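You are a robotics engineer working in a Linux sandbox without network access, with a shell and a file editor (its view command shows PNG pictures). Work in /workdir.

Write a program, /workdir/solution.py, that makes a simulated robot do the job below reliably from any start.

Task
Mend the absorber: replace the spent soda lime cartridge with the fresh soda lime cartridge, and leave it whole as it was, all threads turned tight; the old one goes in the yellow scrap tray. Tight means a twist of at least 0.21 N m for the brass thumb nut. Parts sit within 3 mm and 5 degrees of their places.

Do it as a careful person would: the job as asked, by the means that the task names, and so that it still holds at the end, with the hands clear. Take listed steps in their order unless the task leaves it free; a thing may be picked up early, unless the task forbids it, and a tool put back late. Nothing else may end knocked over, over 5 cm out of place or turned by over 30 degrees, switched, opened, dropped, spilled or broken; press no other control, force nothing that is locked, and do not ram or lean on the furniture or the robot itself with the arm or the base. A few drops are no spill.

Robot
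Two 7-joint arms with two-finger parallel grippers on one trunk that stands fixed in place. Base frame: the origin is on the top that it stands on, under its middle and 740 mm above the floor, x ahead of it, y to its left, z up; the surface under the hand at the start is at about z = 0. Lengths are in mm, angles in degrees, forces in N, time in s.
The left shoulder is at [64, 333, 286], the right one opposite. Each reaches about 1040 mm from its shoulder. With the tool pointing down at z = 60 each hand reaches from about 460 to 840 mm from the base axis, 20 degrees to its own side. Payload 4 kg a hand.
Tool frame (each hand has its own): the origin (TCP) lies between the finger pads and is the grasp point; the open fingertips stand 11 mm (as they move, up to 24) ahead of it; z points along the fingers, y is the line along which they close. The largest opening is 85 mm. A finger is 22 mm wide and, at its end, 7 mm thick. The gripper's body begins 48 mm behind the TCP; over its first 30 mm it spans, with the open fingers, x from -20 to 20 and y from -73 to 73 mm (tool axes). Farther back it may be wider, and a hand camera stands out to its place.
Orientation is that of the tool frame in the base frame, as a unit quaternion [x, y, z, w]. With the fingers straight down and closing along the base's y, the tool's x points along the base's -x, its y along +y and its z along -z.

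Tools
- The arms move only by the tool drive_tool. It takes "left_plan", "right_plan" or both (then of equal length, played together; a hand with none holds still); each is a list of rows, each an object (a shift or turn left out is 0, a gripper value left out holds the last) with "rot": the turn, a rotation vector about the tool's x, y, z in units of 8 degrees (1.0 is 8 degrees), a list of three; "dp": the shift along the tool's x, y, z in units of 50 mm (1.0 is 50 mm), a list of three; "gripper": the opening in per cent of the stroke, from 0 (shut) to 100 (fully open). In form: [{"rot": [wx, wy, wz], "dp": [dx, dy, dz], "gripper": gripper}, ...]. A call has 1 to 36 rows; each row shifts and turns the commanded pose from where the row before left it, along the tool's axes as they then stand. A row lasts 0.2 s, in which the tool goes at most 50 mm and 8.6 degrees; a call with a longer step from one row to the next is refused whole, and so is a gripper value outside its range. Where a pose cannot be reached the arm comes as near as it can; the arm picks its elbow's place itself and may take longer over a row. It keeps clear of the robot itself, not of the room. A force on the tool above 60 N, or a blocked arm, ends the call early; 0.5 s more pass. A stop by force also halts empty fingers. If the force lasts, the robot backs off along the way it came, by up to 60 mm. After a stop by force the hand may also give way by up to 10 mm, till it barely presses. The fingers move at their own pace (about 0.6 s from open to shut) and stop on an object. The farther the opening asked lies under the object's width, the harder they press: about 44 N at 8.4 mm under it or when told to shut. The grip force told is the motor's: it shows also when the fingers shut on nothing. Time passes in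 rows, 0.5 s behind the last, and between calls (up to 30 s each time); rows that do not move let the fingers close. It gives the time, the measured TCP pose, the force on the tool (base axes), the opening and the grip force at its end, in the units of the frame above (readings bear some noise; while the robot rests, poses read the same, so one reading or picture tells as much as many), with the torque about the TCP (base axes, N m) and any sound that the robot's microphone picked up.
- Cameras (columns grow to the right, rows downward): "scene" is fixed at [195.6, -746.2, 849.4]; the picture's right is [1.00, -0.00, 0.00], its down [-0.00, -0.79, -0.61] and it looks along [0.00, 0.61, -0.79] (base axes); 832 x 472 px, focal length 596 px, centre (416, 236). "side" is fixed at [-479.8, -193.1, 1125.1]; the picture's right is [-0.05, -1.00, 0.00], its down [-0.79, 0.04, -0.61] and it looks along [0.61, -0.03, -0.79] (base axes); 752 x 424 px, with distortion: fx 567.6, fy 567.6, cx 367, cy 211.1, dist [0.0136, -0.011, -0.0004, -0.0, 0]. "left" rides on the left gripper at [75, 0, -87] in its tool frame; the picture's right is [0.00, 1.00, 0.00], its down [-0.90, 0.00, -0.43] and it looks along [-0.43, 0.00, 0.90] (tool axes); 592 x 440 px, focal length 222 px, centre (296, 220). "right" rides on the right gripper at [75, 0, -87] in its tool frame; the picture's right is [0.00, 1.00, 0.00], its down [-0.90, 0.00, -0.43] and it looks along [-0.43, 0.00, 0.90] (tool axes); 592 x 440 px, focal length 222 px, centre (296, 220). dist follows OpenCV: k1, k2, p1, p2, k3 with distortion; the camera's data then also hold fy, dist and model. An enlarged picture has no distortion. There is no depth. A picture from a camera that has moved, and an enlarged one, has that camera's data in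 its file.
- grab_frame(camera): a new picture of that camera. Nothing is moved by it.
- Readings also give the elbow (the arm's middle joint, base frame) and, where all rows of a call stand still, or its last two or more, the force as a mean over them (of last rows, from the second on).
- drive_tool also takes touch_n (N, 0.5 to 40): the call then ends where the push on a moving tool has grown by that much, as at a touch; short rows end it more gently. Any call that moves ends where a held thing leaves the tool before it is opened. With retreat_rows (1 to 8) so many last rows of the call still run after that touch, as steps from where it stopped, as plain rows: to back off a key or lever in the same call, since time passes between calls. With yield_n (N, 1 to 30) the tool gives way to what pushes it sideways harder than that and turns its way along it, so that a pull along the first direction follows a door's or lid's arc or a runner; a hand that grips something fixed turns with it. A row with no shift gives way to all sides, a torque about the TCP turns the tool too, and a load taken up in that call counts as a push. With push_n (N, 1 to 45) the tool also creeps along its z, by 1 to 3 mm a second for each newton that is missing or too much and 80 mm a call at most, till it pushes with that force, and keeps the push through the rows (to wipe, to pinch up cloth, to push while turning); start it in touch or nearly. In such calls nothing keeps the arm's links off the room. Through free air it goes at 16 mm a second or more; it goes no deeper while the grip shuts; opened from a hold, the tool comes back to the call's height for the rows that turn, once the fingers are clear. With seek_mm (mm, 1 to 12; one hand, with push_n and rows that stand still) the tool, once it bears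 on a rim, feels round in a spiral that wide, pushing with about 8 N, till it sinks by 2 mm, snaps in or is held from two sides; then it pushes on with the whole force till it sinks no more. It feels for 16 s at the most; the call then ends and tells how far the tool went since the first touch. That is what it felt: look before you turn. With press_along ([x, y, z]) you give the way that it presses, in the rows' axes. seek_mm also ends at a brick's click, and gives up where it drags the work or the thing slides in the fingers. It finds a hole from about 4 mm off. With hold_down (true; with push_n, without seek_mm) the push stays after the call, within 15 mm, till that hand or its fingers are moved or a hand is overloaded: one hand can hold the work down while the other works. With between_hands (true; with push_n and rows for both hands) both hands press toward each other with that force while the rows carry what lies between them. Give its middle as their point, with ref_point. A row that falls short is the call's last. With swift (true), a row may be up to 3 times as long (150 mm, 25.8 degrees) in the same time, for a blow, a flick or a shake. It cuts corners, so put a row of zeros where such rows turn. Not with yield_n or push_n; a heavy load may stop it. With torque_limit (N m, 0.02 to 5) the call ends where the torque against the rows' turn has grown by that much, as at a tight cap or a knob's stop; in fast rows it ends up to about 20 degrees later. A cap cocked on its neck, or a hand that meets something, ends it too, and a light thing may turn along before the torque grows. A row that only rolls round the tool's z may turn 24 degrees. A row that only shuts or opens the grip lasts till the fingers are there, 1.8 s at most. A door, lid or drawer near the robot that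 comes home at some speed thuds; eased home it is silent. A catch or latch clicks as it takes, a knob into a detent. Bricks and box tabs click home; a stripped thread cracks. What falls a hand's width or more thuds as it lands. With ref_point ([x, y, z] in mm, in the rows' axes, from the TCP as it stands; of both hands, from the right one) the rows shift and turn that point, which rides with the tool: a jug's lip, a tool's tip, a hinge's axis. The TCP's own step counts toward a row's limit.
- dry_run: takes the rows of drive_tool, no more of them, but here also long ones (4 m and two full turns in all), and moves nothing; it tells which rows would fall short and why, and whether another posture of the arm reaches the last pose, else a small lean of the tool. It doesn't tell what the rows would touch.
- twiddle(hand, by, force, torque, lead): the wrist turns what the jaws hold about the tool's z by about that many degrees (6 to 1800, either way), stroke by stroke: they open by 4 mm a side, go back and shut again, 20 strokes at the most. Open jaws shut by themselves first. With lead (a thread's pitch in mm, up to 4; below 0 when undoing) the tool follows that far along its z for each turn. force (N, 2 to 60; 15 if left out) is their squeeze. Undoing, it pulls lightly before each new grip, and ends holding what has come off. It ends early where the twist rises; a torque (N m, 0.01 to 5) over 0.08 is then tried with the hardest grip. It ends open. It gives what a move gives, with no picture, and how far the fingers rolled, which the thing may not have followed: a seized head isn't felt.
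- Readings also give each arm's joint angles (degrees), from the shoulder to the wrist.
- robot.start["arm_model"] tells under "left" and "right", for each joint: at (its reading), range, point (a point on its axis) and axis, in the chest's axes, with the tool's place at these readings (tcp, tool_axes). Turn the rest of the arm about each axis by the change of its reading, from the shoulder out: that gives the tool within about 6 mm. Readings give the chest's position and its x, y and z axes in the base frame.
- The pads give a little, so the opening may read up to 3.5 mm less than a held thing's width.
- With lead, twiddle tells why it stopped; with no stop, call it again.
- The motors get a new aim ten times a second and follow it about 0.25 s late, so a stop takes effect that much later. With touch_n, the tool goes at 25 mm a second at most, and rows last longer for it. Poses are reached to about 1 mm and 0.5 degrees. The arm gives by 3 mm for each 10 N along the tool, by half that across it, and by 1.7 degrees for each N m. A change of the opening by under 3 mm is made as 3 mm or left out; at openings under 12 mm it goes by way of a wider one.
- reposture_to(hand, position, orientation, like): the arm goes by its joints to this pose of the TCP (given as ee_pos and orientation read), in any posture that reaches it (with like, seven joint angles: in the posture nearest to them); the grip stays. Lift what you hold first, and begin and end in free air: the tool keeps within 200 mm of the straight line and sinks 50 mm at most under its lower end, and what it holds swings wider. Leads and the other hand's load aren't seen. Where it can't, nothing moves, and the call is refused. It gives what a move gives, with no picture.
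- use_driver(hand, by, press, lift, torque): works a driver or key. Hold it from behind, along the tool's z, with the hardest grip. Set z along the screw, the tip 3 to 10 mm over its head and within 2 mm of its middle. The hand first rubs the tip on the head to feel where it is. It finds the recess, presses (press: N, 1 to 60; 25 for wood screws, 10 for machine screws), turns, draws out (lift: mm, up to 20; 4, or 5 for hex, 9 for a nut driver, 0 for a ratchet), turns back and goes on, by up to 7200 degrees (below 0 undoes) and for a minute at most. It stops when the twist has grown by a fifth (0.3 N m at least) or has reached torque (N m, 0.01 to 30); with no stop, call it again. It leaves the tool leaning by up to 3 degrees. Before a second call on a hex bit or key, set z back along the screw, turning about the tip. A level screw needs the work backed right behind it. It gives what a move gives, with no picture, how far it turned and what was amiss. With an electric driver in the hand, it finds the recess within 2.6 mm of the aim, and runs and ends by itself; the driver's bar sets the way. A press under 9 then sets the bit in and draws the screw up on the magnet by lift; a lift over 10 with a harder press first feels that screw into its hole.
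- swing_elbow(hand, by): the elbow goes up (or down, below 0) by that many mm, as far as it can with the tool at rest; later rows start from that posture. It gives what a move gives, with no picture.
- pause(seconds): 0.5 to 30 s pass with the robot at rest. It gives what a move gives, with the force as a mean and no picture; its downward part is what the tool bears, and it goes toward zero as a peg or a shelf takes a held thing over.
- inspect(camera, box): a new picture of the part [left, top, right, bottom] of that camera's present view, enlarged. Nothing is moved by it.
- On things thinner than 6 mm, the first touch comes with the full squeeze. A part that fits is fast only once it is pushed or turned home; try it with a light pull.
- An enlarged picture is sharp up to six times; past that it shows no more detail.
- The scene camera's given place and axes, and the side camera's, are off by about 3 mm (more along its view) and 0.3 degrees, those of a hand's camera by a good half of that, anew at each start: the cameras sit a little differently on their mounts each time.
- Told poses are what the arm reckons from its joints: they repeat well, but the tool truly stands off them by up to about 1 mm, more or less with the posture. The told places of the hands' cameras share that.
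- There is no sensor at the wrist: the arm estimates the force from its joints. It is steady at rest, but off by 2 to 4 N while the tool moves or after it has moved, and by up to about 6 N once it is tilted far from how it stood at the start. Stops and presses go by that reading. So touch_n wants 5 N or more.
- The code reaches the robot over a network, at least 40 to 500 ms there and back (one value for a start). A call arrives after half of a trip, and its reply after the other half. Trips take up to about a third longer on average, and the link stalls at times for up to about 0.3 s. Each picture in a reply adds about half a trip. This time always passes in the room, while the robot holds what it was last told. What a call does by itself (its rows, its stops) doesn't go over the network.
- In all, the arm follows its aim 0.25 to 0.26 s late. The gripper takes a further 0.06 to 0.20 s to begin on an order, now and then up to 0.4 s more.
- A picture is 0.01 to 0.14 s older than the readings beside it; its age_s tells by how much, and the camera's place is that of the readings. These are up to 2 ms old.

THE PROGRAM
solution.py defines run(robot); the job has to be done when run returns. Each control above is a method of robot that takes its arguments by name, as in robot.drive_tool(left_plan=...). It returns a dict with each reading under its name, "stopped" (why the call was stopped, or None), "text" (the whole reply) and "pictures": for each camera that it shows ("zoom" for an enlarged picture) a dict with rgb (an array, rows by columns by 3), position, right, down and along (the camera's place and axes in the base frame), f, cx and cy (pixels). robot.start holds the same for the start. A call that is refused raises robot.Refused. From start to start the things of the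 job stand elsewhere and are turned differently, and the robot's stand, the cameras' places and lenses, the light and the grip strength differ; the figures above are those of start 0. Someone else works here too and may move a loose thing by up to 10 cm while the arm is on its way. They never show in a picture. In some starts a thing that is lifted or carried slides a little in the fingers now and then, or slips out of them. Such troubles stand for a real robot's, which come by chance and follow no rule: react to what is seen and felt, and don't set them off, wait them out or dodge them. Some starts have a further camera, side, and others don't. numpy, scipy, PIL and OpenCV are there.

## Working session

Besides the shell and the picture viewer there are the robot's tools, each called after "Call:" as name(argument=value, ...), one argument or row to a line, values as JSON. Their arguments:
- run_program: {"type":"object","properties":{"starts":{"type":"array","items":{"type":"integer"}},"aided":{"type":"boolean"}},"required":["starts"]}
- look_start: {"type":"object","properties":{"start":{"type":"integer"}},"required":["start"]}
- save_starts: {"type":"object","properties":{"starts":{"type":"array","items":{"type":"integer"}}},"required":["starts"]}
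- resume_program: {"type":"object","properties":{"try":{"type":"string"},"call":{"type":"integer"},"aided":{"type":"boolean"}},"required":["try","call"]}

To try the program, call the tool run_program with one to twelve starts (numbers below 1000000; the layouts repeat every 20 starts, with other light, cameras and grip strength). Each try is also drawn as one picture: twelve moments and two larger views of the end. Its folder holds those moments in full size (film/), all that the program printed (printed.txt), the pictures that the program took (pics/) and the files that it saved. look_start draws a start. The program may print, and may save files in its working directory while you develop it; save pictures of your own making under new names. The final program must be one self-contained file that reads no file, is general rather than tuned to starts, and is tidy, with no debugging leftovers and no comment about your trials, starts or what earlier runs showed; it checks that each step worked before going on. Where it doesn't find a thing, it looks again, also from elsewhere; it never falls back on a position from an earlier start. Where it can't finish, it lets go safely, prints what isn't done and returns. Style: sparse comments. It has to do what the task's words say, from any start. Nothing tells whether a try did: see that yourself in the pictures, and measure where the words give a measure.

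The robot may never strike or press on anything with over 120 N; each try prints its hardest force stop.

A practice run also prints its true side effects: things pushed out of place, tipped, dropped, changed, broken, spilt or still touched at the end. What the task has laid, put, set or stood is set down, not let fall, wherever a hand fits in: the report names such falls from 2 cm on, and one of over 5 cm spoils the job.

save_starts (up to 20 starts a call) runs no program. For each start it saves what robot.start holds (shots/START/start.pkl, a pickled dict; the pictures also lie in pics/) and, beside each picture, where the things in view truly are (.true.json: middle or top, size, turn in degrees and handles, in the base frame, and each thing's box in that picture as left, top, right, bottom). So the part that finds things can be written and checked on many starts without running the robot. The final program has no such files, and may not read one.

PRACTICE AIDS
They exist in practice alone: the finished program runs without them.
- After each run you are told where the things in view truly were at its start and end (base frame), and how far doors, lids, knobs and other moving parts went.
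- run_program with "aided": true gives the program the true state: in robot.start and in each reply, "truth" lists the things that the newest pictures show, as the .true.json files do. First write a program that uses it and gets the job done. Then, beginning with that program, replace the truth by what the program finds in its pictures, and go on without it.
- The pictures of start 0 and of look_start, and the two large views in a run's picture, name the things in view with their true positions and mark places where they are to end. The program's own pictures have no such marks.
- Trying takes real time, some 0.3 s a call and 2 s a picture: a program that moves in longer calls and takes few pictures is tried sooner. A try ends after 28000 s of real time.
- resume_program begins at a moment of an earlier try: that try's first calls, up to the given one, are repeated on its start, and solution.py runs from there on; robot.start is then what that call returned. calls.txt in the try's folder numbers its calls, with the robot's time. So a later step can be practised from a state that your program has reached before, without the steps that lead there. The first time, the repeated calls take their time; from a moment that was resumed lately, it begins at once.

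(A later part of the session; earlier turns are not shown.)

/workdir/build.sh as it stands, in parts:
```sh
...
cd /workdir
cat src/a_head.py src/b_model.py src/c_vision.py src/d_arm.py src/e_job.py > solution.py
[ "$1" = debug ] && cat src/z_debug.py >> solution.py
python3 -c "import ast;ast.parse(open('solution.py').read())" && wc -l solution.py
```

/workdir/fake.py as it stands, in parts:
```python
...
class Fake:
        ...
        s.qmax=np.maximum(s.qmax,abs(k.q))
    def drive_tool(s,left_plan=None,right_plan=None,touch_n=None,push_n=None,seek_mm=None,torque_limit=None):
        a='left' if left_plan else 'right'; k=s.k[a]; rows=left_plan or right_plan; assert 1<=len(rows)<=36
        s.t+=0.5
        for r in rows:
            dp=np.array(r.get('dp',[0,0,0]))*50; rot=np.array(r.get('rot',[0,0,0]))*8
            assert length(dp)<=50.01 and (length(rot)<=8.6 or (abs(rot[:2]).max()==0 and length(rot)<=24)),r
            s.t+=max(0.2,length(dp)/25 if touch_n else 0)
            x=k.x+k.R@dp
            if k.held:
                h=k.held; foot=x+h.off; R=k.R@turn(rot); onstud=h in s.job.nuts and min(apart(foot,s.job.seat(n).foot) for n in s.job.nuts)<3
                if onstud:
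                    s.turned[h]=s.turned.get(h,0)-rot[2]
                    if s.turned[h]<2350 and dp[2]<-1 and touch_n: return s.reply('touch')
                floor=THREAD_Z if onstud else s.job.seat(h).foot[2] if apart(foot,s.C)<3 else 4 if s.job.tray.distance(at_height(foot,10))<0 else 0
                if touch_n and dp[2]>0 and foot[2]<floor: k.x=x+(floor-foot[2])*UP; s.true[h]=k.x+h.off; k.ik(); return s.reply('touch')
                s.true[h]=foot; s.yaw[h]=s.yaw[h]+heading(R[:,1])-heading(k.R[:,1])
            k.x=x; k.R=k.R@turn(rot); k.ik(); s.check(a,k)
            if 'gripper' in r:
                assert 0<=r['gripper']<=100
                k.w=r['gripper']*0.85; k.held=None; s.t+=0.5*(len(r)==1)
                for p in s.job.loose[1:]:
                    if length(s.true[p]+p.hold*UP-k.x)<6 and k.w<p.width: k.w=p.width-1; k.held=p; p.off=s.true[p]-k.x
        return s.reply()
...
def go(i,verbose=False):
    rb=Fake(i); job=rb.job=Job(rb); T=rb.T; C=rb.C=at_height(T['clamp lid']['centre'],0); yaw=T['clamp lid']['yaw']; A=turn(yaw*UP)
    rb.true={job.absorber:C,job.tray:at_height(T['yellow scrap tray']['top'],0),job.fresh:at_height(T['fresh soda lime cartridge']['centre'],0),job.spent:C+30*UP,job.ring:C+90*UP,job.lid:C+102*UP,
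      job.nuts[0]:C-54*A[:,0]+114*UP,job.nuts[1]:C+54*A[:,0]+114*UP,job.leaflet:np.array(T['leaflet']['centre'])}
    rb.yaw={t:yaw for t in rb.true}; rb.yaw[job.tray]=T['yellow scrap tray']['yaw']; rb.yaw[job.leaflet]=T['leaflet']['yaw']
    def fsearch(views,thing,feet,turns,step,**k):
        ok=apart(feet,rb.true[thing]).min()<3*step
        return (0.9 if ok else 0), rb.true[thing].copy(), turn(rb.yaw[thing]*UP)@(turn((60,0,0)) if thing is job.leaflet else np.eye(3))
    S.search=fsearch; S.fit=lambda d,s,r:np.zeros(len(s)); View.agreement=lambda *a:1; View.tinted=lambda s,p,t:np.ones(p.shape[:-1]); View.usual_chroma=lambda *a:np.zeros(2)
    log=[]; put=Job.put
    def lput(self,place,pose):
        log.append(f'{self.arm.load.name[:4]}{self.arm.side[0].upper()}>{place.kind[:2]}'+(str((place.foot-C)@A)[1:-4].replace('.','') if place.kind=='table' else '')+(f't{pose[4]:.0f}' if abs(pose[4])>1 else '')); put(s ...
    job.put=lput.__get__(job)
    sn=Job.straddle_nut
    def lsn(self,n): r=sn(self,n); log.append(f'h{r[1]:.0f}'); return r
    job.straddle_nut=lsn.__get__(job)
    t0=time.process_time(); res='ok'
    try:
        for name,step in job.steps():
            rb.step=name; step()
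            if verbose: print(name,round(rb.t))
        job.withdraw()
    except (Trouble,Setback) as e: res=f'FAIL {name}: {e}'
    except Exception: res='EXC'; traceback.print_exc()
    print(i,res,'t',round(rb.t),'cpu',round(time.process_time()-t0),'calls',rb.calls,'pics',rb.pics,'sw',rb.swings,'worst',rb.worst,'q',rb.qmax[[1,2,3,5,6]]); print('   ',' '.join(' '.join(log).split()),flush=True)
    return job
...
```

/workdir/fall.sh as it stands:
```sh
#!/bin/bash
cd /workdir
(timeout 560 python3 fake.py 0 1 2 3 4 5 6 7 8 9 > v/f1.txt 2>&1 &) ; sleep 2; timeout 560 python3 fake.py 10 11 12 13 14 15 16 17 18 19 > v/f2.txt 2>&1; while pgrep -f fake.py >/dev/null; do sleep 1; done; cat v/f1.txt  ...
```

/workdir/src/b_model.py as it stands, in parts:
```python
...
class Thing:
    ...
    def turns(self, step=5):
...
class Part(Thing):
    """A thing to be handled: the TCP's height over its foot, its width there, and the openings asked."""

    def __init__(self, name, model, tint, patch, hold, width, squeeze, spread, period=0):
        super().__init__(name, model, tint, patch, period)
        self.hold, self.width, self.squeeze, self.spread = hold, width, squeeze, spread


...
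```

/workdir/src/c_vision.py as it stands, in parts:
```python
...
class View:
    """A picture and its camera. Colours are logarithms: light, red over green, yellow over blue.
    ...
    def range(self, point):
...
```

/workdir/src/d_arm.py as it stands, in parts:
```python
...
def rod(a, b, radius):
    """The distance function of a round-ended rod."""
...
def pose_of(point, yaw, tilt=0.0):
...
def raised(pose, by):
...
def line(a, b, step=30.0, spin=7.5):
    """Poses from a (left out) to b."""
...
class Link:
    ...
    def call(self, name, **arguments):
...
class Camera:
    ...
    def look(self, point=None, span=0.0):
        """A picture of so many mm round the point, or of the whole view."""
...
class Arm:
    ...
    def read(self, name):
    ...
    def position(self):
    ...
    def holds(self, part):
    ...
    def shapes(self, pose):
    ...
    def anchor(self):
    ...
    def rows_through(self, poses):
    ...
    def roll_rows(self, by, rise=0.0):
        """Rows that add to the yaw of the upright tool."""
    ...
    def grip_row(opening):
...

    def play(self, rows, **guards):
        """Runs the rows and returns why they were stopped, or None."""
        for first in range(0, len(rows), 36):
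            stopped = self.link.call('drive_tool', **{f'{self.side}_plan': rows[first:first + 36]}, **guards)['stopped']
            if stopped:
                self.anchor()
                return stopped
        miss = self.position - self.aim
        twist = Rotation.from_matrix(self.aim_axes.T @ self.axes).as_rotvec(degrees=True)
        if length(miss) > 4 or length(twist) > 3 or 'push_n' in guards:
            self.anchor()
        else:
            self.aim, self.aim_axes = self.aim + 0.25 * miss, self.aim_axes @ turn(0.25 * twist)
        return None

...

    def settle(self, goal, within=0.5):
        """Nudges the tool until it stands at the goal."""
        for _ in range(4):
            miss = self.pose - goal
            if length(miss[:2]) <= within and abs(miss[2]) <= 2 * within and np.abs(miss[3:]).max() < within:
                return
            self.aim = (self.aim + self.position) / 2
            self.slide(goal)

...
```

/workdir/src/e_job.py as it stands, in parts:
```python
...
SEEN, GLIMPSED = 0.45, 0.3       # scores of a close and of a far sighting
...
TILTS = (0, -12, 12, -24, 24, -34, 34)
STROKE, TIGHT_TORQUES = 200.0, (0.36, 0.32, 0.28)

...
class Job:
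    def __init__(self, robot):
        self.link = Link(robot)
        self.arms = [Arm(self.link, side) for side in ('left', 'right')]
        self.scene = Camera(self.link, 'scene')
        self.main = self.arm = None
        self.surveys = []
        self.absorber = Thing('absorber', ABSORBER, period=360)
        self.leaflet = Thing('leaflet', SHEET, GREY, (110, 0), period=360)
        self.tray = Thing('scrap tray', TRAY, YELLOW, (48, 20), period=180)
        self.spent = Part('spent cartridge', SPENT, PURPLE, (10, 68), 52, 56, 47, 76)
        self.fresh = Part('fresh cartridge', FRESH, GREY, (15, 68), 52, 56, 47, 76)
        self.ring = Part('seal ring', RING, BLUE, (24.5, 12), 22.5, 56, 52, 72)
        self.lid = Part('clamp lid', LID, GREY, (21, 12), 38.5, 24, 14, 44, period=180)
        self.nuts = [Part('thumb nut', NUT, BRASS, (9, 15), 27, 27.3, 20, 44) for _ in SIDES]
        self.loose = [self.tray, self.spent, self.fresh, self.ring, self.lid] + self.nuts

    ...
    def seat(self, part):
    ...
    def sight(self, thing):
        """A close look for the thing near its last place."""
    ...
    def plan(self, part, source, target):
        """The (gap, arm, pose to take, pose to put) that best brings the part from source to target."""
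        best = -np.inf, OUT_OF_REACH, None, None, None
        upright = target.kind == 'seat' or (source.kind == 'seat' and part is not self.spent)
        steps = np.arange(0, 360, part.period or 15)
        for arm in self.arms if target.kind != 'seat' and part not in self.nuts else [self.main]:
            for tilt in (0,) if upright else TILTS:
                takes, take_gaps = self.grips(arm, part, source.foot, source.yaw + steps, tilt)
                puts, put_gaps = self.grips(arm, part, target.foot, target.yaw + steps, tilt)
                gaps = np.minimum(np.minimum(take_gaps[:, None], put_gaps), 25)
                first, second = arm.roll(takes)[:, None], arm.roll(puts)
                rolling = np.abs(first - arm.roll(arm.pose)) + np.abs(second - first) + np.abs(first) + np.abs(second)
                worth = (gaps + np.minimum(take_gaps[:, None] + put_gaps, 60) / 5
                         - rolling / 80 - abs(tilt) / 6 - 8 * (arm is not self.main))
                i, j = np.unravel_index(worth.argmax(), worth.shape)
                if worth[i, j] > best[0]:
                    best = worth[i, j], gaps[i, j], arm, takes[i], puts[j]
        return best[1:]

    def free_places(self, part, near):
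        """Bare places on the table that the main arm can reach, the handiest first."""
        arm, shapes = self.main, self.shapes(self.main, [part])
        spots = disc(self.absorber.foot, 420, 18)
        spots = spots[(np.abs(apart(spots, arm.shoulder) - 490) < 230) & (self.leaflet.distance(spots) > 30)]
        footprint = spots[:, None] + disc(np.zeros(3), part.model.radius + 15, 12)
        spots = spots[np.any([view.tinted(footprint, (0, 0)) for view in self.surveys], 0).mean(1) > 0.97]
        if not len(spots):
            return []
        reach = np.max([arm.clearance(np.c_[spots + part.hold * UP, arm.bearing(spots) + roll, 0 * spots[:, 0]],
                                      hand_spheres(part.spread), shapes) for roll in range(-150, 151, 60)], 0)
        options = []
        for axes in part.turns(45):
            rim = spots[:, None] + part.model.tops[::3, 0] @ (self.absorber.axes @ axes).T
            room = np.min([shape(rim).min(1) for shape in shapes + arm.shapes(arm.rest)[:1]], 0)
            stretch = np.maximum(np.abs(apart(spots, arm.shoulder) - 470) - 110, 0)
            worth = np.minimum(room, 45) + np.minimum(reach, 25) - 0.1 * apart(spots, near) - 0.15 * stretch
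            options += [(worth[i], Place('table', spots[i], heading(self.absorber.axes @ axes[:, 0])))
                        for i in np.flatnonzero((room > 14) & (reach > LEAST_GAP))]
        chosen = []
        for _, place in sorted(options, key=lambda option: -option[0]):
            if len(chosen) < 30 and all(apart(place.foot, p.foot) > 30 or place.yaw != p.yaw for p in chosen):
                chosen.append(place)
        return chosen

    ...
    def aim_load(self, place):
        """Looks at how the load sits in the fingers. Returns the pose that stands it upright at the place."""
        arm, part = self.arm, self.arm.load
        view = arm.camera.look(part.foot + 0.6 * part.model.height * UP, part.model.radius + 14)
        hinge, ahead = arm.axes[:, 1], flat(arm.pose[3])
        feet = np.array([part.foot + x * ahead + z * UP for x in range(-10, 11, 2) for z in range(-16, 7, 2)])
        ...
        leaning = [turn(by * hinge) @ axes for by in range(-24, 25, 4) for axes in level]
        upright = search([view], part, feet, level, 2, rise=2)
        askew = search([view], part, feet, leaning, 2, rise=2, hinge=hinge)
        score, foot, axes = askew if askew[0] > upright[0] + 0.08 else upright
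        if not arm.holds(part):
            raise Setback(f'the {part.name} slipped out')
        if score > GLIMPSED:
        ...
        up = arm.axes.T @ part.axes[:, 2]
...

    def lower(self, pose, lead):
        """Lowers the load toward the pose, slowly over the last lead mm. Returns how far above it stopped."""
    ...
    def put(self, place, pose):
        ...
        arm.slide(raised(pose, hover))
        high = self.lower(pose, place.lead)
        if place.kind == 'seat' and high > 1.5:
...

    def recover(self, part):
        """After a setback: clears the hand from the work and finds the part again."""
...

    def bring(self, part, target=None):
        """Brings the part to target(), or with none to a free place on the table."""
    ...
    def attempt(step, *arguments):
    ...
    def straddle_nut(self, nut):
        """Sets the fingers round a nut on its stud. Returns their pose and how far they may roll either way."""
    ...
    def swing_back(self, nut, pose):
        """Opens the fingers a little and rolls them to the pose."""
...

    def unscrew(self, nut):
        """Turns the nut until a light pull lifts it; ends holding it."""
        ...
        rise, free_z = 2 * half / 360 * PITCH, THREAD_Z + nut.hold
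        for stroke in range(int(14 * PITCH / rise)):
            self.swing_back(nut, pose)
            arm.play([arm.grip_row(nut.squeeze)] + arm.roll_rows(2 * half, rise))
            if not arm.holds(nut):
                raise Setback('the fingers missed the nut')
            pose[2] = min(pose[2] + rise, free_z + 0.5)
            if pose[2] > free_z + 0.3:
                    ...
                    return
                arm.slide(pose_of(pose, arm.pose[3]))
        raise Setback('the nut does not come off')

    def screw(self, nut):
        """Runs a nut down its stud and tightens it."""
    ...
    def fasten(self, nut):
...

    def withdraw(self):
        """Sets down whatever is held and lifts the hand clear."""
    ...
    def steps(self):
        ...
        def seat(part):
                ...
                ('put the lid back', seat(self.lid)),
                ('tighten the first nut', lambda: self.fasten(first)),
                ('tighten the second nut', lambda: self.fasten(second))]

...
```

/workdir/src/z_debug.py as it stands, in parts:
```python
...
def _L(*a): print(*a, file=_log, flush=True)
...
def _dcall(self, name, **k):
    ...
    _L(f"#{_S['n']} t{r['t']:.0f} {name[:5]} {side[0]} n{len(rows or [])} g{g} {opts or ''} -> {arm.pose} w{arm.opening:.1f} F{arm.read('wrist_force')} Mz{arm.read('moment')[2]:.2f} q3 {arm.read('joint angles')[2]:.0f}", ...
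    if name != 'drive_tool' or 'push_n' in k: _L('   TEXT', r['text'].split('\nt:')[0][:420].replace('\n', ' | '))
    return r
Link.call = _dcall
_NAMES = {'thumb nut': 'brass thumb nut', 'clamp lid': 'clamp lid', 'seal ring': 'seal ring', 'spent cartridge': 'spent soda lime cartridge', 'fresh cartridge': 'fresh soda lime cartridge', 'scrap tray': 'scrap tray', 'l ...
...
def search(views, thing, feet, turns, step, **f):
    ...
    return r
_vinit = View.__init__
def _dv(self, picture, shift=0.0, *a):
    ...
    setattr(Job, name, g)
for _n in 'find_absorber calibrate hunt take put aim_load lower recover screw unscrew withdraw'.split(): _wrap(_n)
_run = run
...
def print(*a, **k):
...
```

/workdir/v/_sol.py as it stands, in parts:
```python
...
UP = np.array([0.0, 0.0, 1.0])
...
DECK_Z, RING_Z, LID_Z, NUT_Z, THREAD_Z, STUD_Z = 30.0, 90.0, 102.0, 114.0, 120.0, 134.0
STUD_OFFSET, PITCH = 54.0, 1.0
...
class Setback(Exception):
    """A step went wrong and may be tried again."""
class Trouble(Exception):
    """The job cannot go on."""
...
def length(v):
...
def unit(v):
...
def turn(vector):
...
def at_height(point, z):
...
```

```bash
cd /workdir && for r in 007_start14 007_start16 007_start21 007_start1 007_start34 007_start36 006_start18 006_start38 006_start9; do echo "$r: $(grep -i 'nut_tight\|nut.*\[(' runs/$r/printed.txt | tail -1 | cut -c1-110) | $(grep -i 'lid' runs/$r/printed.txt | tail -1 | cut -c1-120)"; done; grep -n "def \|lid" old/x_phys.py | head -40
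```

```text
007_start14:      nut_tight [([134.0, -45.0, 121.0], -125.0, 0), ([210.0, -121.0, 121.0], -178.0, 0)] |      lid_on [([86.0, -10.0, 25.0], 42.0, 118)]
007_start16:      nut_tight [([134.0, -45.0, 121.0], 175.0, 0), ([210.0, -121.0, 121.0], -177.0, 0)] |      lid_on [([88.0, -3.0, 18.0], 51.0, 138)]
007_start21:      nut_tight [([134.0, -45.0, 121.0], 175.0, 0), ([210.0, -121.0, 121.0], -178.0, 0)] |      lid_on [([86.0, -3.0, 18.0], 48.0, 138)]
007_start1:  | 
007_start34:  | 
007_start36:  | 
006_start18:  | 
006_start38:  | 
006_start9:  | 
3:def show(a, tag):
7:def tr(link, name):
10:def zoom(a, X, k, tag, name=None):
20:NUT, LID, RING, OLD, NEW = 'brass thumb nut', 'clamp lid', 'seal ring', 'spent soda lime cartridge', 'fresh soda lime cartridge'
21:def goto(a, goal, z, opening=None):
25:def touch(a, goal, over=3, under=4, n=6):
26:    a.slide(raised(goal, over), 10)
27:    st = a.slide(raised(goal, -under), 1.0, touch_n=n); show(a, '  touch %s' % st)
29:def run(robot):
43:    spots = {'n0': C - 105 * v - 50 * u, 'n1': C - 105 * v - 100 * u, 'lid': C - 150 * u + 0 * v, 'ring': C + 145 * u + 90 * v}
52:        a.slide(pose_of(at_height(s, z), lo), 10); a.settle(pose_of(at_height(s, z), lo)); show(a, 'at nut')
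57:                st = a.slide(raised(a.pose, 7), 1.5, touch_n=10); show(a, 'pull %s' % st)
59:                a.slide(pose_of(at_height(s, z), hi))
61:        a.slide(pose_of(at_height(s, 180), hi), 5); show(a, 'lifted'); zoom(a, s + 168 * UP, 6, 'nut_held', NUT)
64:        a.slide(raised(g, 45)); zoom(a, spots['n%d' % i] + 15 * UP, 5, 'nut_table', NUT); a.slide(raised(g, 90)); zoom(a, spots['n%d' % i] + 15 * UP, 2, 'nut_table_far', NUT)
65:    # lid
67:    goto(a, raised(g0, 45), 190, opening=40); zoom(a, C + 114 * UP, 1.8, 'lid_on', LID)
68:    a.slide(g0, 10); a.settle(g0); a.grip(15); show(a, 'lid gripped'); zoom(a, C + 114 * UP, 1.6, 'lid_held0', LID)
69:    st = a.slide(raised(g0, 45), 4, touch_n=20); show(a, 'lid lifted %s' % st); zoom(a, C + 159 * UP, 1.6, 'lid_held', LID)
70:    gl = a.unwound(pose_of(at_height(spots['lid'], 38.5), yaw + 90))
71:    goto(a, raised(gl, 20), 195); touch(a, gl); a.grip(40); a.slide(raised(gl, 45)); zoom(a, spots['lid'] + 12 * UP, 1.8, 'lid_table', LID); a.slide(raised(gl, 100)); zoom(a, spots['lid'] + 12 * UP, 1.8, 'lid_table_far', LID)
75:    a.slide(r0, 10); a.settle(r0); a.grip(53); show(a, 'ring gripped'); zoom(a, C + 102 * UP, 3, 'ring_held0', RING)
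76:    st = a.slide(raised(r0, 20), 3, touch_n=20); show(a, 'ring lifted %s' % st); a.slide(raised(r0, 60)); zoom(a, C + 162 * UP, 3, 'ring_held', RING)
78:    goto(a, raised(gr, 20), 175); touch(a, gr); a.grip(70); a.slide(raised(gr, 45)); zoom(a, spots['ring'] + 12 * UP, 3, 'ring_table', RING)
82:    a.slide(c0, 10); a.settle(c0); a.grip(50); show(a, 'old gripped'); zoom(a, C + 80 * UP, 2.2, 'old_held0', OLD)
83:    st = a.slide(raised(c0, 20), 3, touch_n=30); show(a, 'old lifted %s' % st); a.slide(raised(c0, 120)); zoom(a, C + 200 * UP, 2.2, 'old_held', OLD)
85:    goto(a, raised(gt, 70), 205); zoom(a, Y, 1, 'tray'); touch(a, gt); a.grip(72); a.slide(raised(gt, 100)); zoom(a, Y, 1.5, 'old_tray', OLD)
90:    a.slide(raised(gf, 50), opening=80); zoom(a, F + 50 * UP, 2.5, 'new_table', NEW)
91:    a.slide(gf, 10); a.settle(gf); a.grip(50); show(a, 'new gripped'); a.slide(raised(gf, 40)); zoom(a, F + 90 * UP, 2.2, 'new_held', NEW)
93:    touch(a, c0, over=12); a.grip(72); a.slide(raised(c0, 85)); zoom(a, C + 90 * UP, 2.5, 'new_on', NEW)
96:    a.slide(gr, 10); a.settle(gr); a.grip(53); show(a, 'ring gripped')
98:    touch(a, r0, over=11); a.grip(70); a.slide(raised(r0, 55)); zoom(a, C + 102 * UP, 2, 'ring_on', RING)
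99:    # lid back
100:    goto(a, raised(gl, 45), 190, opening=40); zoom(a, spots['lid'] + 12 * UP, 1.8, 'lid_table', LID)
101:    a.slide(gl, 10); a.settle(gl); a.grip(15); show(a, 'lid gripped')
102:    goto(a, raised(g0, 38), 195); a.settle(raised(g0, 38)); zoom(a, C + 152 * UP, 1.6, 'lid_over', LID); zoom(a, C + 152 * UP + 54 * u, 6, 'lid_hole', LID); zoom(a, C + 152 * UP - 54 * u, 6, 'lid_hole2', LID)
103:    touch(a, g0, over=35, n=8); a.grip(40); a.slide(raised(g0, 45)); zoom(a, C + 114 * UP, 1.8, 'lid_on', LID)
107:        a.slide(g, 10); a.settle(g); a.grip(21); show(a, 'nut gripped')
109:        goto(a, raised(top, 20), 190); zoom(a, s + 155 * UP, 4, 'nut_over', NUT); a.slide(top); a.settle(top); show(a, 'over stud'); zoom(a, s + 150 * UP, 6, 'nut_over', NUT)
121:        a.slide(raised(a.pose, 45))
```

```bash
cd /workdir && python3 - <<'EOF'
s=open('src/d_arm.py').read()
a=s.index("    def play(self"); b=s.index("    def settle(self")
s=s[:a]+'''    def play(self, rows, tied=False, **guards):
        """Runs the rows and returns why they were stopped, or None. Tied to fixed work, the tool stands off its aim."""
        for first in range(0, len(rows), 36):
            stopped = self.link.call('drive_tool', **{f'{self.side}_plan': rows[first:first + 36]}, **guards)['stopped']
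            if stopped:
                self.anchor()
                return stopped
        miss = self.position - self.aim
        twist = Rotation.from_matrix(self.aim_axes.T @ self.axes).as_rotvec(degrees=True)
        if 'push_n' in guards or (not tied and (length(miss) > 4 or length(twist) > 3)):
            self.anchor()
        elif not tied:
            self.aim, self.aim_axes = self.aim + 0.25 * miss, self.aim_axes @ turn(0.25 * twist)
        return None

    def grip(self, opening):
        self.play([self.grip_row(opening)], tied=True)

    def slide(self, goal, step=15.0, **guards):
        """A straight move. A touch leaves the aim on its line, as far along as the tool got."""
        start = pose_of(self.aim, *self.pose[3:])
        stopped = self.play(self.rows_through(line(start, goal, step)), **guards)
        if stopped and "row's line" in stopped:
            way = unit(goal[:3] - start[:3])
            self.aim = start[:3] + way * ((self.position - start[:3]) @ way)
        return stopped

'''+s[b:]
open('src/d_arm.py','w').write(s)

s=open('src/e_job.py').read()
# parking
s=s.replace('''        options = []
        for axes in part.turns(45):
            rim = spots[:, None] + part.model.tops[::3, 0] @ (self.absorber.axes @ axes).T
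            room = np.min([shape(rim).min(1) for shape in shapes + arm.shapes(arm.rest)[:1]], 0)
''','''        rim, options = part.model.tops[::3, 0], []
        bulk = np.vstack([rim, rim * (1, 1, 0), rim[::3] * (0.4, 0.4, 0)])
        shapes += arm.shapes(arm.rest)[:1] + [rod(foot, foot + UP, 30) for foot in self.blocked]
        for axes in part.turns(45):
            room = np.min([shape(spots[:, None] + bulk @ (self.absorber.axes @ axes).T).min(1) for shape in shapes], 0)
''')
s=s.replace("        self.surveys = []\n","        self.surveys, self.blocked = [], []\n")
s=s.replace('''        upright = target.kind == 'seat' or (source.kind == 'seat' and part is not self.spent)
''','''        upright = 'seat' in (source.kind, target.kind) and part not in (self.spent, self.fresh)
''')
# putting
a=s.index("        high = self.lower(pose, place.lead)"); b=s.index("    def recover(self")
s=s[:a]+'''        high, tolerance = self.lower(pose, place.lead), 2 if place.kind == 'seat' and part not in self.nuts else 4
        if place.kind == 'seat':
            down = (-arm.axes[2]).tolist()
            if high < place.lead - 2.5 and part not in self.nuts:
                arm.play([{}] * 5, push_n=part.push, press_along=down)
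            if arm.position[2] - pose[2] > tolerance:
                arm.play([{}] * 2, push_n=part.push, press_along=down, seek_mm=4)
        part.foot = arm.position + offset
        if arm.position[2] - pose[2] > tolerance or not arm.holds(part):
            self.blocked += [place.foot] * (place.kind == 'table')
            raise Setback(f'the {part.name} does not go down')
        arm.grip(part.spread)
        arm.load = None
        part.foot, part.axes = place.foot.copy(), turn(part.yaw * UP)
        arm.slide(raised(arm.pose, part.model.height - part.hold + 42), 10)
        if not self.sight(part) or (place.kind == 'seat' and length(part.foot - place.foot) > tolerance + 1):
            raise Setback(f'the {part.name} is not where it was put')

'''+s[b:]
s=s.replace("52, 56, 47, 76)","52, 56, 47, 76, 20)").replace("22.5, 56, 52, 72)","22.5, 56, 52, 72, 10)").replace("38.5, 24, 14, 44, period=180)","38.5, 24, 14, 44, 12, period=180)").replace("27, 27.3, 20, 44)","27, 27.3, 20, 44, 10)")
s=s.replace('''        upright = search([view], part, feet, level, 2, rise=2)
        askew = search([view], part, feet, leaning, 2, rise=2, hinge=hinge)
        score, foot, axes = askew if askew[0] > upright[0] + 0.08 else upright
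''','''        best = refine([view], part, part.foot, part.axes, 2, rise=0.2)
        if length(best[1] - part.foot) > 2 or best[0] < SEEN:
            best = search([view], part, feet, level, 2, rise=2)
        askew = search([view], part, feet, leaning, 2, rise=2, hinge=hinge)
        score, foot, axes = askew if askew[0] > best[0] + 0.08 else best
''')
# nuts
s=s.replace("            arm.play([arm.grip_row(nut.squeeze)] + arm.roll_rows(2 * half, rise))\n            if not arm.holds(nut):\n                raise Setback('the fingers missed the nut')\n","            self.stroke(nut, 2 * half)\n")
s=s.replace("                arm.slide(pose_of(pose, arm.pose[3]))\n","                arm.slide(pose_of(pose, arm.pose[3]), tied=True)\n")
s=s.replace("        for stroke in range(int(14 * PITCH / rise)):","        for _ in range(int(14 * PITCH / rise)):")
s=s.replace('''    def unscrew(self''','''    def stroke(self, nut, by):
        """Grips the nut and turns it, following its thread."""
        arm = self.arm
        if arm.play([arm.grip_row(nut.squeeze)] + arm.roll_rows(by, by / 360 * PITCH), tied=True) or not arm.holds(nut):
            raise Setback('the fingers lost the nut')
        nut.foot = at_height(nut.foot, min(nut.foot[2] + by / 360 * PITCH, THREAD_Z))

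    def unscrew(self''')
a=s.index("    def screw(self"); b=s.index("    def withdraw(self")
s=s[:a]+'''    def leave_nut(self, nut, z):
        """Lifts the hand off the nut and checks that it stands at about that height."""
        arm = self.arm
        arm.grip(nut.spread)
        arm.slide(raised(arm.pose, 30), 10)
        stud = self.seat(nut).foot
        feet = np.array([at_height(stud, height) for height in np.arange(NUT_Z - 3, STUD_Z + 2)])
        view = arm.camera.look(at_height(stud, z + 10), 35)
        score, nut.foot, _ = search([view], nut, feet, nut.turns(), 1, rise=1)
        if score < SEEN or abs(nut.foot[2] - z) > 2.8:
            raise Setback('the nut has not gone down its stud')

    def run_down(self, nut):
        """Starts a nut on its stud and turns it down to just above the lid."""
        pose, half = self.straddle_nut(nut)
        pose[2:4] = THREAD_Z + nut.hold, pose[3] + half
        left = (THREAD_Z - NUT_Z - LOOSE_GAP) / PITCH * 360
        while left > 1:
            by = min(2 * half, left)
            self.swing_back(nut, pose)
            self.stroke(nut, -by)
            pose[2] -= by / 360 * PITCH
            left -= by
        self.leave_nut(nut, NUT_Z + LOOSE_GAP + 0.5)

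    def start_nut(self, nut):
        for _ in range(3):
            self.bring(nut, lambda: self.seat(nut))
            try:
                return self.run_down(nut)
            except Setback as setback:
                print(f'{nut.name}: {setback}')
                self.attempt(self.recover, nut)
                self.bring(nut)
        raise Trouble('a thumb nut does not run down its stud')

    def tighten(self, nut):
        """Turns a nut, one stroke to a call, until the wrist has twice felt it tight."""
        arm = self.arm
        try:
            pose, half = self.straddle_nut(nut)
            pose[2:4] = NUT_Z + nut.hold, pose[3] + half
            felt = 0
            for torque in TIGHT_TORQUES:
                self.swing_back(nut, pose)
                reply = self.link.call('twiddle', hand=arm.side, by=min(2 * half, 160), lead=PITCH, force=20, torque=torque)
                arm.anchor()
                felt = felt + 1 if 'rose to the torque' in reply['text'] else 0
                if felt == 2:
                    return self.leave_nut(nut, NUT_Z)
            raise Setback('the nut does not get tight')
        except Setback:
            self.recover(nut)
            raise

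'''+s[b:]
s=s.replace('''                ('tighten the first nut', lambda: self.fasten(first)),
                ('tighten the second nut', lambda: self.fasten(second))]''','''                ('run the first nut down', lambda: self.start_nut(first)),
                ('run the second nut down', lambda: self.start_nut(second)),
                ('tighten the second nut', lambda: self.attempt(self.tighten, second)),
                ('tighten the first nut', lambda: self.attempt(self.tighten, first)),
                ('check the second nut', lambda: self.attempt(self.tighten, second))]''')
s=s.replace("STROKE, TIGHT_TORQUES = 200.0, (0.36, 0.32, 0.28)","STROKE = 200.0\nLOOSE_GAP = 0.45                 # one nut run fully down alone would tip the lid\nTIGHT_TORQUES = (0.36,) * 6 + (0.32,) * 3 + (0.28,) * 3")
open('src/e_job.py','w').write(s)
s=open('src/b_model.py').read()
s=s.replace('''    """A thing to be handled: the TCP's height over its foot, its width there, and the openings asked."""

    def __init__(self, name, model, tint, patch, hold, width, squeeze, spread, period=0):
        super().__init__(name, model, tint, patch, period)
        self.hold, self.width, self.squeeze, self.spread = hold, width, squeeze, spread
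''','''    """A thing to be handled: the TCP's height over its foot, its width there, the openings asked, and its push home."""

    def __init__(self, name, model, tint, patch, hold, width, squeeze, spread, push, period=0):
        super().__init__(name, model, tint, patch, period)
        self.hold, self.width, self.squeeze, self.spread, self.push = hold, width, squeeze, spread, push
''')
open('src/b_model.py','w').write(s)
s=open('src/z_debug.py').read()
s=s.replace("""    if name != 'drive_tool' or 'push_n' in k: _L('   TEXT', r['text'].split('\\nt:')[0][:420].replace('\\n', ' | '))""",
"""    if name == 'twiddle' or 'push_n' in k or 'sound' in r['text']: _L('   NOTE', ' | '.join(l[:150] for l in r['text'].split('\\n') if not l.startswith(('t:', 'left_', 'right_', 'chest', 'hardest', 'stops so', 'truth'))))""")
s=s.replace("recover screw unscrew","recover run_down tighten unscrew")
s=s.replace("_vinit = View.__init__","""_refine = refine
def refine(views, thing, foot, axes, step, **f):
    r = _refine(views, thing, foot, axes, step, **f)
    if f.get('rise') == 0.2: _L(f'   H0 {r[0]:.2f} off', (r[1] - foot) @ _S['job'].arm.axes)
    return r
_vinit = View.__init__""")
open('src/z_debug.py','w').write(s)
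s=open('fake.py').read()
s=s.replace("seek_mm=None,","seek_mm=None,press_along=None,")
s=s.replace("S.search=fsearch;","S.search=fsearch; S.refine=lambda v,t,f,a,s,**k:(0.9,f,a);")
s=s.replace("s.true[h]=foot; s.yaw","s.true[h]=foot.copy(); s.yaw")
open('fake.py','w').write(s)
EOF
./build.sh debug; ./fall.sh | cut -c1-130 | grep -v "^[0-9]* ok"
```

```text
1403 solution.py
    thumL>ta-153 -25 thumL>ta127 153 clamL>ta 89 -115 sealL>ta-13 165 spenL>trt12 fresL>set-12   h100
    thumL>ta 13 -115 thumL>ta 89 -115 clamL>ta 178 -127 sealL>ta -0 178 spenL>tr fresL>set-12   h100
    thumL>ta -90 -108 thumL>ta 72 -108 clamL>ta-180 -36 sealL>ta-180 108 spenL>trt12 fresL>se   h100
    thumL>ta -0 178 thumL>ta165 140 clamL>ta 178 -102 sealL>ta255 127 spenL>tr fresL>set12   h100
    thumL>ta -38 -115 thumL>ta 64 -115 clamL>ta-38 191 sealL>ta165 140 spenR>tr fresL>set-12   h100
    thumL>ta 76 -127 thumL>ta153 102 clamL>ta229 76 sealL>ta127 153 spenL>trt12 fresL>se   h100
    thumL>ta-140 -89 thumL>ta 64 -115 clamL>ta-153 76 sealL>ta 153 -102 spenL>trt12 fresL>se   h100
    thumL>ta -54 -108 thumL>ta 18 -108 clamL>ta-198 54 sealL>ta-144 -126 spenL>ta -18 -180 spenL>trt24 fresL>se   h100
    thumL>ta -0 -108 thumL>ta 72 -108 clamL>ta-180 72 sealL>ta180 -18 spenR>trt-12 fresL>set-12   h100
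    thumL>ta -64 -115 thumL>ta 38 -115 clamL>ta-140 -89 sealL>ta153 153 spenR>trt-12 fresL>se   h100
    thumL>ta-153 -51 thumL>ta 38 -115 clamL>ta-140 -115 sealL>ta-153 102 spenR>trt-12 fresL>se   h100
    thumR>ta 76 -127 thumR>ta153 -51 clamR>ta127 178 sealR>ta -13 -115 spenL>tr fresR>set-12  thumR>se thumR>se h100
    thumL>ta -0 -108 thumL>ta 72 -108 clamL>ta-180 90 sealL>ta-270 180 spenL>tr fresL>set-12   h100
    h80 thumL>ta-153 127 thumL>ta127 153 clamL>ta216 242 sealL>ta178 76 spenL>ta -0 153 spenL>trt24 fresL>set-12  thumL>se h80 thu
    thumL>ta 13 -115 thumL>ta 89 -115 clamL>ta178 102 sealL>ta140 -64 spenL>tr fresL>set-12   h100
    thumL>ta 13 -115 thumL>ta 89 -115 clamL>ta 178 -102 sealL>ta127 153 spenL>tr fresL>set-12   h100
    thumL>ta 13 -115 thumL>ta 89 -115 clamL>ta153 153 sealL>ta -0 178 spenL>tr fresL>set-12   h100
    thumL>ta -54 -108 thumL>ta 18 -108 clamL>ta-180 90 sealL>ta-270 144 spenR>trt-12 fresL>se   h100
    thumL>ta -64 -115 thumL>ta 38 -115 clamL>ta-140 -89 sealL>ta165 89 spenR>trt-12 fresL>set-12   h100
    thumR>ta 76 -127 thumR>ta153 -51 clamR>ta -51 -127 sealR>ta178 25 spenL>tr fresR>se  thumR>se thumR>se h100
```

Call:
run_program(
  starts=[5,11,17,20,27,33],
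  aided=true,
)

```text
start 5: the program ran to its end; ended at 860 s after 381 calls; force stops 0; side effects: none; picture: runs/011_start5/film.png
truly, at the start (base frame, mm): fresh soda lime cartridge middle [108.0, -175.0, 34.0], turned -123.0 degrees; seal ring middle [207.0, -118.0, 96.0], turned -45.0 degrees; clamp lid middle [207.0, -118.0, 116.0], turned -45.0 degrees; brass thumb nut middle [169.0, -80.0, 121.0], turned -45.0 degrees; brass thumb nut middle [245.0, -156.0, 121.0], turned -45.0 degrees; spent soda lime cartridge middle [207.0, -118.0, 64.0], turned -45.0 degrees; yellow scrap tray top [290.0, -341.0, 4.0], turned -81.0 degrees; leaflet middle [408.0, 58.0, 133.0], turned -36.0 degrees; scrap tray middle [290.0, -341.0, 15.0], turned -81.0 degrees
truly, at the end (base frame, mm): fresh soda lime cartridge middle [207.0, -118.0, 64.0], turned -34.0 degrees; seal ring middle [207.0, -118.0, 96.0], turned 61.0 degrees; clamp lid middle [208.0, -118.0, 116.0], turned -45.0 degrees; brass thumb nut middle [169.0, -80.0, 122.0], turned 126.0 degrees; brass thumb nut middle [245.0, -156.0, 121.0], turned 98.0 degrees; spent soda lime cartridge middle [290.0, -342.0, 38.0], turned -45.0 degrees; yellow scrap tray top [290.0, -341.0, 4.0], turned -81.0 degrees; leaflet middle [408.0, 58.0, 133.0], turned -36.0 degrees; scrap tray middle [290.0, -341.0, 15.0], turned -81.0 degrees
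thumb nut: the thumb nut has moved
cpu 30

start 11: the program ran to its end; ended at 511 s after 242 calls; force stops 0; side effects: none; picture: runs/011_start11/film.png
truly, at the start (base frame, mm): fresh soda lime cartridge middle [184.0, 364.0, 34.0], turned 41.0 degrees; seal ring middle [271.0, 182.0, 96.0], turned -135.0 degrees; clamp lid middle [271.0, 182.0, 116.0], turned -135.0 degrees; brass thumb nut middle [309.0, 220.0, 121.0], turned -135.0 degrees; brass thumb nut middle [233.0, 144.0, 121.0], turned -135.0 degrees; spent soda lime cartridge middle [271.0, 182.0, 64.0], turned -135.0 degrees; yellow scrap tray top [141.0, -88.0, 4.0], turned -117.0 degrees; leaflet middle [513.0, 12.0, 133.0], turned -119.0 degrees; scrap tray middle [141.0, -88.0, 15.0], turned -117.0 degrees
truly, at the end (base frame, mm): fresh soda lime cartridge middle [271.0, 182.0, 64.0], turned 100.0 degrees; seal ring middle [271.0, 183.0, 96.0], turned -135.0 degrees; clamp lid middle [271.0, 183.0, 117.0], turned -135.0 degrees; brass thumb nut middle [36.0, 254.0, 8.0], turned 23.0 degrees; brass thumb nut middle [127.0, 111.0, 8.0], turned -164.0 degrees; spent soda lime cartridge middle [141.0, -86.0, 38.0], turned 136.0 degrees; yellow scrap tray top [141.0, -88.0, 4.0], turned -117.0 degrees; scrap tray middle [141.0, -88.0, 15.0], turned -117.0 degrees
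thumb nut: the thumb nut is not where it was
Stopped: there is no room to handle the thumb nut. Not done: run the first nut down; run the second nut down; tighten the second nut; tighten the first nut; check the second nut
cpu 31

start 17: the program ran to its end; ended at 945 s after 394 calls; force stops 0; side effects: none; picture: runs/011_start17/film.png
truly, at the start (base frame, mm): fresh soda lime cartridge middle [210.0, -45.0, 34.0], turned 140.0 degrees; seal ring middle [263.0, -180.0, 96.0], turned -90.0 degrees; clamp lid middle [263.0, -180.0, 116.0], turned -90.0 degrees; brass thumb nut middle [263.0, -126.0, 121.0], turned -90.0 degrees; brass thumb nut middle [263.0, -234.0, 121.0], turned -90.0 degrees; spent soda lime cartridge middle [263.0, -180.0, 64.0], turned -90.0 degrees; yellow scrap tray top [269.0, -432.0, 4.0], turned -113.0 degrees; leaflet middle [557.0, -248.0, 133.0], turned -106.0 degrees; scrap tray middle [269.0, -432.0, 15.0], turned -113.0 degrees
truly, at the end (base frame, mm): fresh soda lime cartridge middle [263.0, -179.0, 64.0], turned 171.0 degrees; seal ring middle [263.0, -179.0, 96.0], turned -61.0 degrees; clamp lid middle [264.0, -179.0, 116.0], turned -90.0 degrees; brass thumb nut middle [263.0, -126.0, 122.0], turned 68.0 degrees; brass thumb nut middle [263.0, -234.0, 121.0], turned 23.0 degrees; spent soda lime cartridge middle [273.0, -432.0, 38.0], turned -165.0 degrees; yellow scrap tray top [269.0, -432.0, 4.0], turned -113.0 degrees; scrap tray middle [269.0, -432.0, 15.0], turned -113.0 degrees; leaflet middle [557.0, -248.0, 133.0], turned -106.0 degrees
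seal ring: the seal ring is not where it was
cpu 28

start 20: the program ran to its end; ended at 321 s after 106 calls; force stops 0; side effects: none; picture: runs/011_start20/film.png
truly, at the start (base frame, mm): fresh soda lime cartridge middle [159.0, 26.0, 34.0], turned -154.0 degrees; seal ring middle [207.0, -189.0, 96.0], turned -45.0 degrees; clamp lid middle [207.0, -189.0, 116.0], turned -45.0 degrees; brass thumb nut middle [169.0, -151.0, 121.0], turned -45.0 degrees; brass thumb nut middle [245.0, -227.0, 121.0], turned -45.0 degrees; spent soda lime cartridge middle [207.0, -189.0, 64.0], turned -45.0 degrees; yellow scrap tray top [413.0, -337.0, 4.0], turned -57.0 degrees; leaflet middle [429.0, 8.0, 133.0], turned -48.0 degrees; scrap tray middle [413.0, -337.0, 15.0], turned -57.0 degrees; leaflet middle [639.0, 243.0, 133.0], turned 135.0 degrees
truly, at the end (base frame, mm): fresh soda lime cartridge middle [159.0, 26.0, 34.0], turned -154.0 degrees; seal ring middle [207.0, -189.0, 96.0], turned -45.0 degrees; clamp lid middle [207.0, -189.0, 117.0], turned -46.0 degrees; brass thumb nut middle [80.0, -101.0, 8.0], turned 69.0 degrees; brass thumb nut middle [191.0, -334.0, 8.0], turned 102.0 degrees; spent soda lime cartridge middle [207.0, -189.0, 64.0], turned -45.0 degrees; yellow scrap tray top [413.0, -337.0, 4.0], turned -57.0 degrees; scrap tray middle [413.0, -337.0, 15.0], turned -57.0 degrees
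Stopped: there is no room to handle the clamp lid. Not done: take off the lid; take off the seal ring; put the spent cartridge in the tray; seat the fresh cartridge; put the seal ring back; put the lid back; run the first nut down; run the second nut down; tighten the second nut; tighten the first nut; check the second nut
cpu 10

start 27: the program ran to its end; ended at 931 s after 378 calls; force stops 0; side effects: none; picture: runs/011_start27/film.png
truly, at the start (base frame, mm): fresh soda lime cartridge middle [235.0, -33.0, 34.0], turned 120.0 degrees; seal ring middle [263.0, -180.0, 96.0], turned -90.0 degrees; clamp lid middle [263.0, -180.0, 116.0], turned -90.0 degrees; brass thumb nut middle [263.0, -126.0, 121.0], turned -90.0 degrees; brass thumb nut middle [263.0, -234.0, 121.0], turned -90.0 degrees; spent soda lime cartridge middle [263.0, -180.0, 64.0], turned -90.0 degrees; yellow scrap tray top [210.0, -429.0, 4.0], turned -70.0 degrees; leaflet middle [531.0, -51.0, 133.0], turned -90.0 degrees; leaflet middle [873.0, -180.0, 133.0], turned 90.0 degrees; scrap tray middle [210.0, -429.0, 15.0], turned -70.0 degrees
truly, at the end (base frame, mm): fresh soda lime cartridge middle [264.0, -180.0, 64.0], turned 165.0 degrees; seal ring middle [263.0, -181.0, 96.0], turned -90.0 degrees; clamp lid middle [264.0, -180.0, 116.0], turned -90.0 degrees; brass thumb nut middle [263.0, -126.0, 122.0], turned -4.0 degrees; brass thumb nut middle [263.0, -234.0, 121.0], turned 154.0 degrees; spent soda lime cartridge middle [210.0, -430.0, 38.0], turned -90.0 degrees; yellow scrap tray top [210.0, -429.0, 4.0], turned -70.0 degrees; scrap tray middle [210.0, -429.0, 15.0], turned -70.0 degrees; leaflet middle [531.0, -51.0, 133.0], turned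 -90.0 degrees
cpu 29

start 33: the program ran to its end; ended at 897 s after 394 calls; force stops 0; side effects: none; picture: runs/011_start33/film.png
truly, at the start (base frame, mm): fresh soda lime cartridge middle [60.0, -84.0, 34.0], turned -48.0 degrees; seal ring middle [172.0, -224.0, 96.0], turned -45.0 degrees; clamp lid middle [172.0, -224.0, 116.0], turned -45.0 degrees; brass thumb nut middle [134.0, -186.0, 121.0], turned -45.0 degrees; brass thumb nut middle [210.0, -262.0, 121.0], turned -45.0 degrees; spent soda lime cartridge middle [172.0, -224.0, 64.0], turned -45.0 degrees; yellow scrap tray top [266.0, -442.0, 4.0], turned -12.0 degrees; leaflet middle [312.0, 30.0, 133.0], turned -39.0 degrees; scrap tray middle [266.0, -442.0, 15.0], turned -12.0 degrees; leaflet middle [603.0, 207.0, 133.0], turned 135.0 degrees
truly, at the end (base frame, mm): fresh soda lime cartridge middle [172.0, -225.0, 64.0], turned -34.0 degrees; seal ring middle [172.0, -226.0, 96.0], turned -46.0 degrees; clamp lid middle [172.0, -223.0, 116.0], turned -45.0 degrees; brass thumb nut middle [134.0, -186.0, 122.0], turned 109.0 degrees; brass thumb nut middle [210.0, -262.0, 121.0], turned 51.0 degrees; spent soda lime cartridge middle [267.0, -444.0, 38.0], turned -61.0 degrees; yellow scrap tray top [266.0, -442.0, 4.0], turned -12.0 degrees; scrap tray middle [266.0, -442.0, 15.0], turned -12.0 degrees; leaflet middle [312.0, 30.0, 133.0], turned -39.0 degrees
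cpu 28
```

```bash
cd /workdir && n=$(grep -n "> tighten" runs/011_start5/log.txt | head -1 | cut -d: -f1); tail -n +$n runs/011_start5/log.txt | grep "twidd\|NOTE\|^> \|^!" | sed 's/  */ /g; s/ g\[\]//; s/.by.: 160, .lead.: 1.0, .force.: 20, //' | cut -c1-190 | head -24; for r in 17 27 33; do grep -A1 twidd runs/011_start$r/log.txt | grep NOTE | sed 's/.*fingers rolled: \([-0-9.]*\).*strokes: \([0-9]*\)/\1\/\2/; s/ | stopped.*/T/' | tr '\n' ' '; echo; done; grep -h "H0" runs/011_start{5,17,27,33}/log.txt | sed 's/  */ /g' | tr '\n' ';'
```

```text
> tighten thumb nut
#343 t733 twidd l n0 {'torque': 0.36} -> [ 245.6 -157.0 141.1 -128.9 -0.2] w41.5 F[ 0.5 -0.3 0.6] Mz-0.26 q3 -24 
 NOTE fingers rolled: 160.0 | strokes: 2
#345 t751 twidd l n0 {'torque': 0.36} -> [ 245.3 -157.1 141.0 24.8 0.1] w42.5 F[ 0.1 -0.3 2.4] Mz-0.27 q3 16 the twist at the wrist rose to the torque asked for
 NOTE fingers rolled: 37.0 | strokes: 2 | stopped: the twist at the wrist rose to the torque asked for
#347 t764 twidd l n0 {'torque': 0.36} -> [ 246.0 -156.3 141.3 22.3 -0.2] w41.1 F[0.3 0.4 1.3] Mz-0.03 q3 15 the twist at the wrist rose to the torque asked for
 NOTE fingers rolled: 2.0 | strokes: 2 | stopped: the twist at the wrist rose to the torque asked for
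> tighten thumb nut
#358 t789 twidd l n0 {'torque': 0.36} -> [ 169.2 -80.0 140.7 -134.8 -0.1] w41.5 F[ 0.7 -1.0 2.1] Mz0.00 q3 -36 
 NOTE fingers rolled: 160.0 | strokes: 2
#360 t804 twidd l n0 {'torque': 0.36} -> [169.4 -80.2 141.1 21.7 -0.2] w41.1 F[0.8 0.3 1.1] Mz-0.04 q3 5 the twist at the wrist rose to the torque asked for
 NOTE fingers rolled: 1.0 | strokes: 2 | stopped: the twist at the wrist rose to the torque asked for
#362 t816 twidd l n0 {'torque': 0.36} -> [169.9 -80.0 139.6 19.5 0.2] w41.1 F[-0.3 -0.1 0.8] Mz-0.15 q3 4 the twist at the wrist rose to the torque asked for
 NOTE fingers rolled: 1.0 | strokes: 2 | stopped: the twist at the wrist rose to the torque asked for
> tighten thumb nut
#373 t840 twidd l n0 {'torque': 0.36} -> [ 245.9 -156.5 140.6 21.5 -0.2] w41.1 F[0.5 0.0 0.3] Mz-0.11 q3 7 the twist at the wrist rose to the torque asked for
 NOTE fingers rolled: 1.0 | strokes: 2 | stopped: the twist at the wrist rose to the torque asked for
#375 t854 twidd l n0 {'torque': 0.36} -> [ 245.7 -156.7 140.6 21.1 -0.1] w41.1 F[ 0.0 -1.0 0.6] Mz-0.05 q3 7 the twist at the wrist rose to the torque asked for
 NOTE fingers rolled: 1.0 | strokes: 2 | stopped: the twist at the wrist rose to the torque asked for
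> withdraw
160.0/2 32.0/2T 17.0/2T 160.0/2 1.0/2T 1.0/2T 21.0/2T 21.0/2T 
160.0/2 21.0/2T 2.0/2T 131.0/3T 21.0/2T 1.0/2T 1.0/2T 
160.0/2 61.0/2T 21.0/2T 122.0/3T 1.0/2T 1.0/2T 57.0/4T 
 H0 0.81 off [-1.3 -0.6 -0.1]; H0 0.82 off [-0.7 -0.9 -0.0]; H0 0.70 off [0.3 0.1 0.2]; H0 0.91 off [-0.4 -1.0 -0.2]; H0 0.93 off [0.3 0.1 0.0]; H0 0.74 off [ 0.1 -0.8 0.0]; H0 0.91 off [ 0.5 -0.5 0.0]; H0 0.87 off [ 0.2 -0.7 0.2]; H0 0.66 off [ 0.3 -1.1 0.1]; H0 0.80 off [ 0.4 -0.5 0.0]; H0 0.80 off [ 0.6 -0.9 0.1]; H0 0.80 off [-2.1 0.2 -0.1]; H0 0.64 off [-1.6 0.2 -0.1]; H0 0.72 off [-0.3 -0.4 -0.0]; H0 0.79 off [ 0.7 -0.2 0.1]; H0 0.87 off [-0.9 0.6 -0.3]; H0 0.71 off [ 0.1 -0.4 0.2]; H0 0.88 off [ 0.5 -0.8 -0.4]; H0 0.86 off [-0.5 -0.7 0.0]; H0 0.70 off [-0.3 -0.5 0.0]; H0 0.82 off [-0.5 -0.7 0.0]; H0 0.80 off [-0.6 -0.4 0.1]; H0 0.46 off [-0.9 0.6 -0.1]; H0 0.39 off [-0.6 0.6 -0.1]; H0 0.76 off [-1.0 -0.2 -0.1]; H0 0.88 off [ 0.3 -0.6 -0.0]; H0 0.90 off [-0.3 0.0 0.0]; H0 0.95 off [0.9 0.6 0.0]; H0 0.73 off [ 0.2 -0.8 0.1]; H0 0.87 off [ 0.1 -0.5 -0.2]; H0 0.69 off [ 0.5 0.2 -0.0]; H0 0.78 off [ 0.1 1.3 -0.0]; H0 0.82 off [-0.1 0.0 0.0]; H0 0.81 off [-0.9 -0.8 -0.0]; H0 0.83 off [-2.8 -0.1 -0.1]; H0 0.72 off [-0.2 0.3 0.0]; H0 0.90 off [-0.1 0.1 -0.1]; H0 0.92 off [ 0.3 0.4 -0.0]; H0 0.94 off [-0.0 0.6 -0.2]; H0 0.73 off [ 0.5 0.4 -0.1]; H0 0.85 off [-0.0 0.7 0.0]; H0 0.62 off [-0.2 -0.1 0.1]; H0 0.81 off [-0.1 1.3 0.0]; H0 0.78 off [ 0.2 -0.1 0.0];
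```

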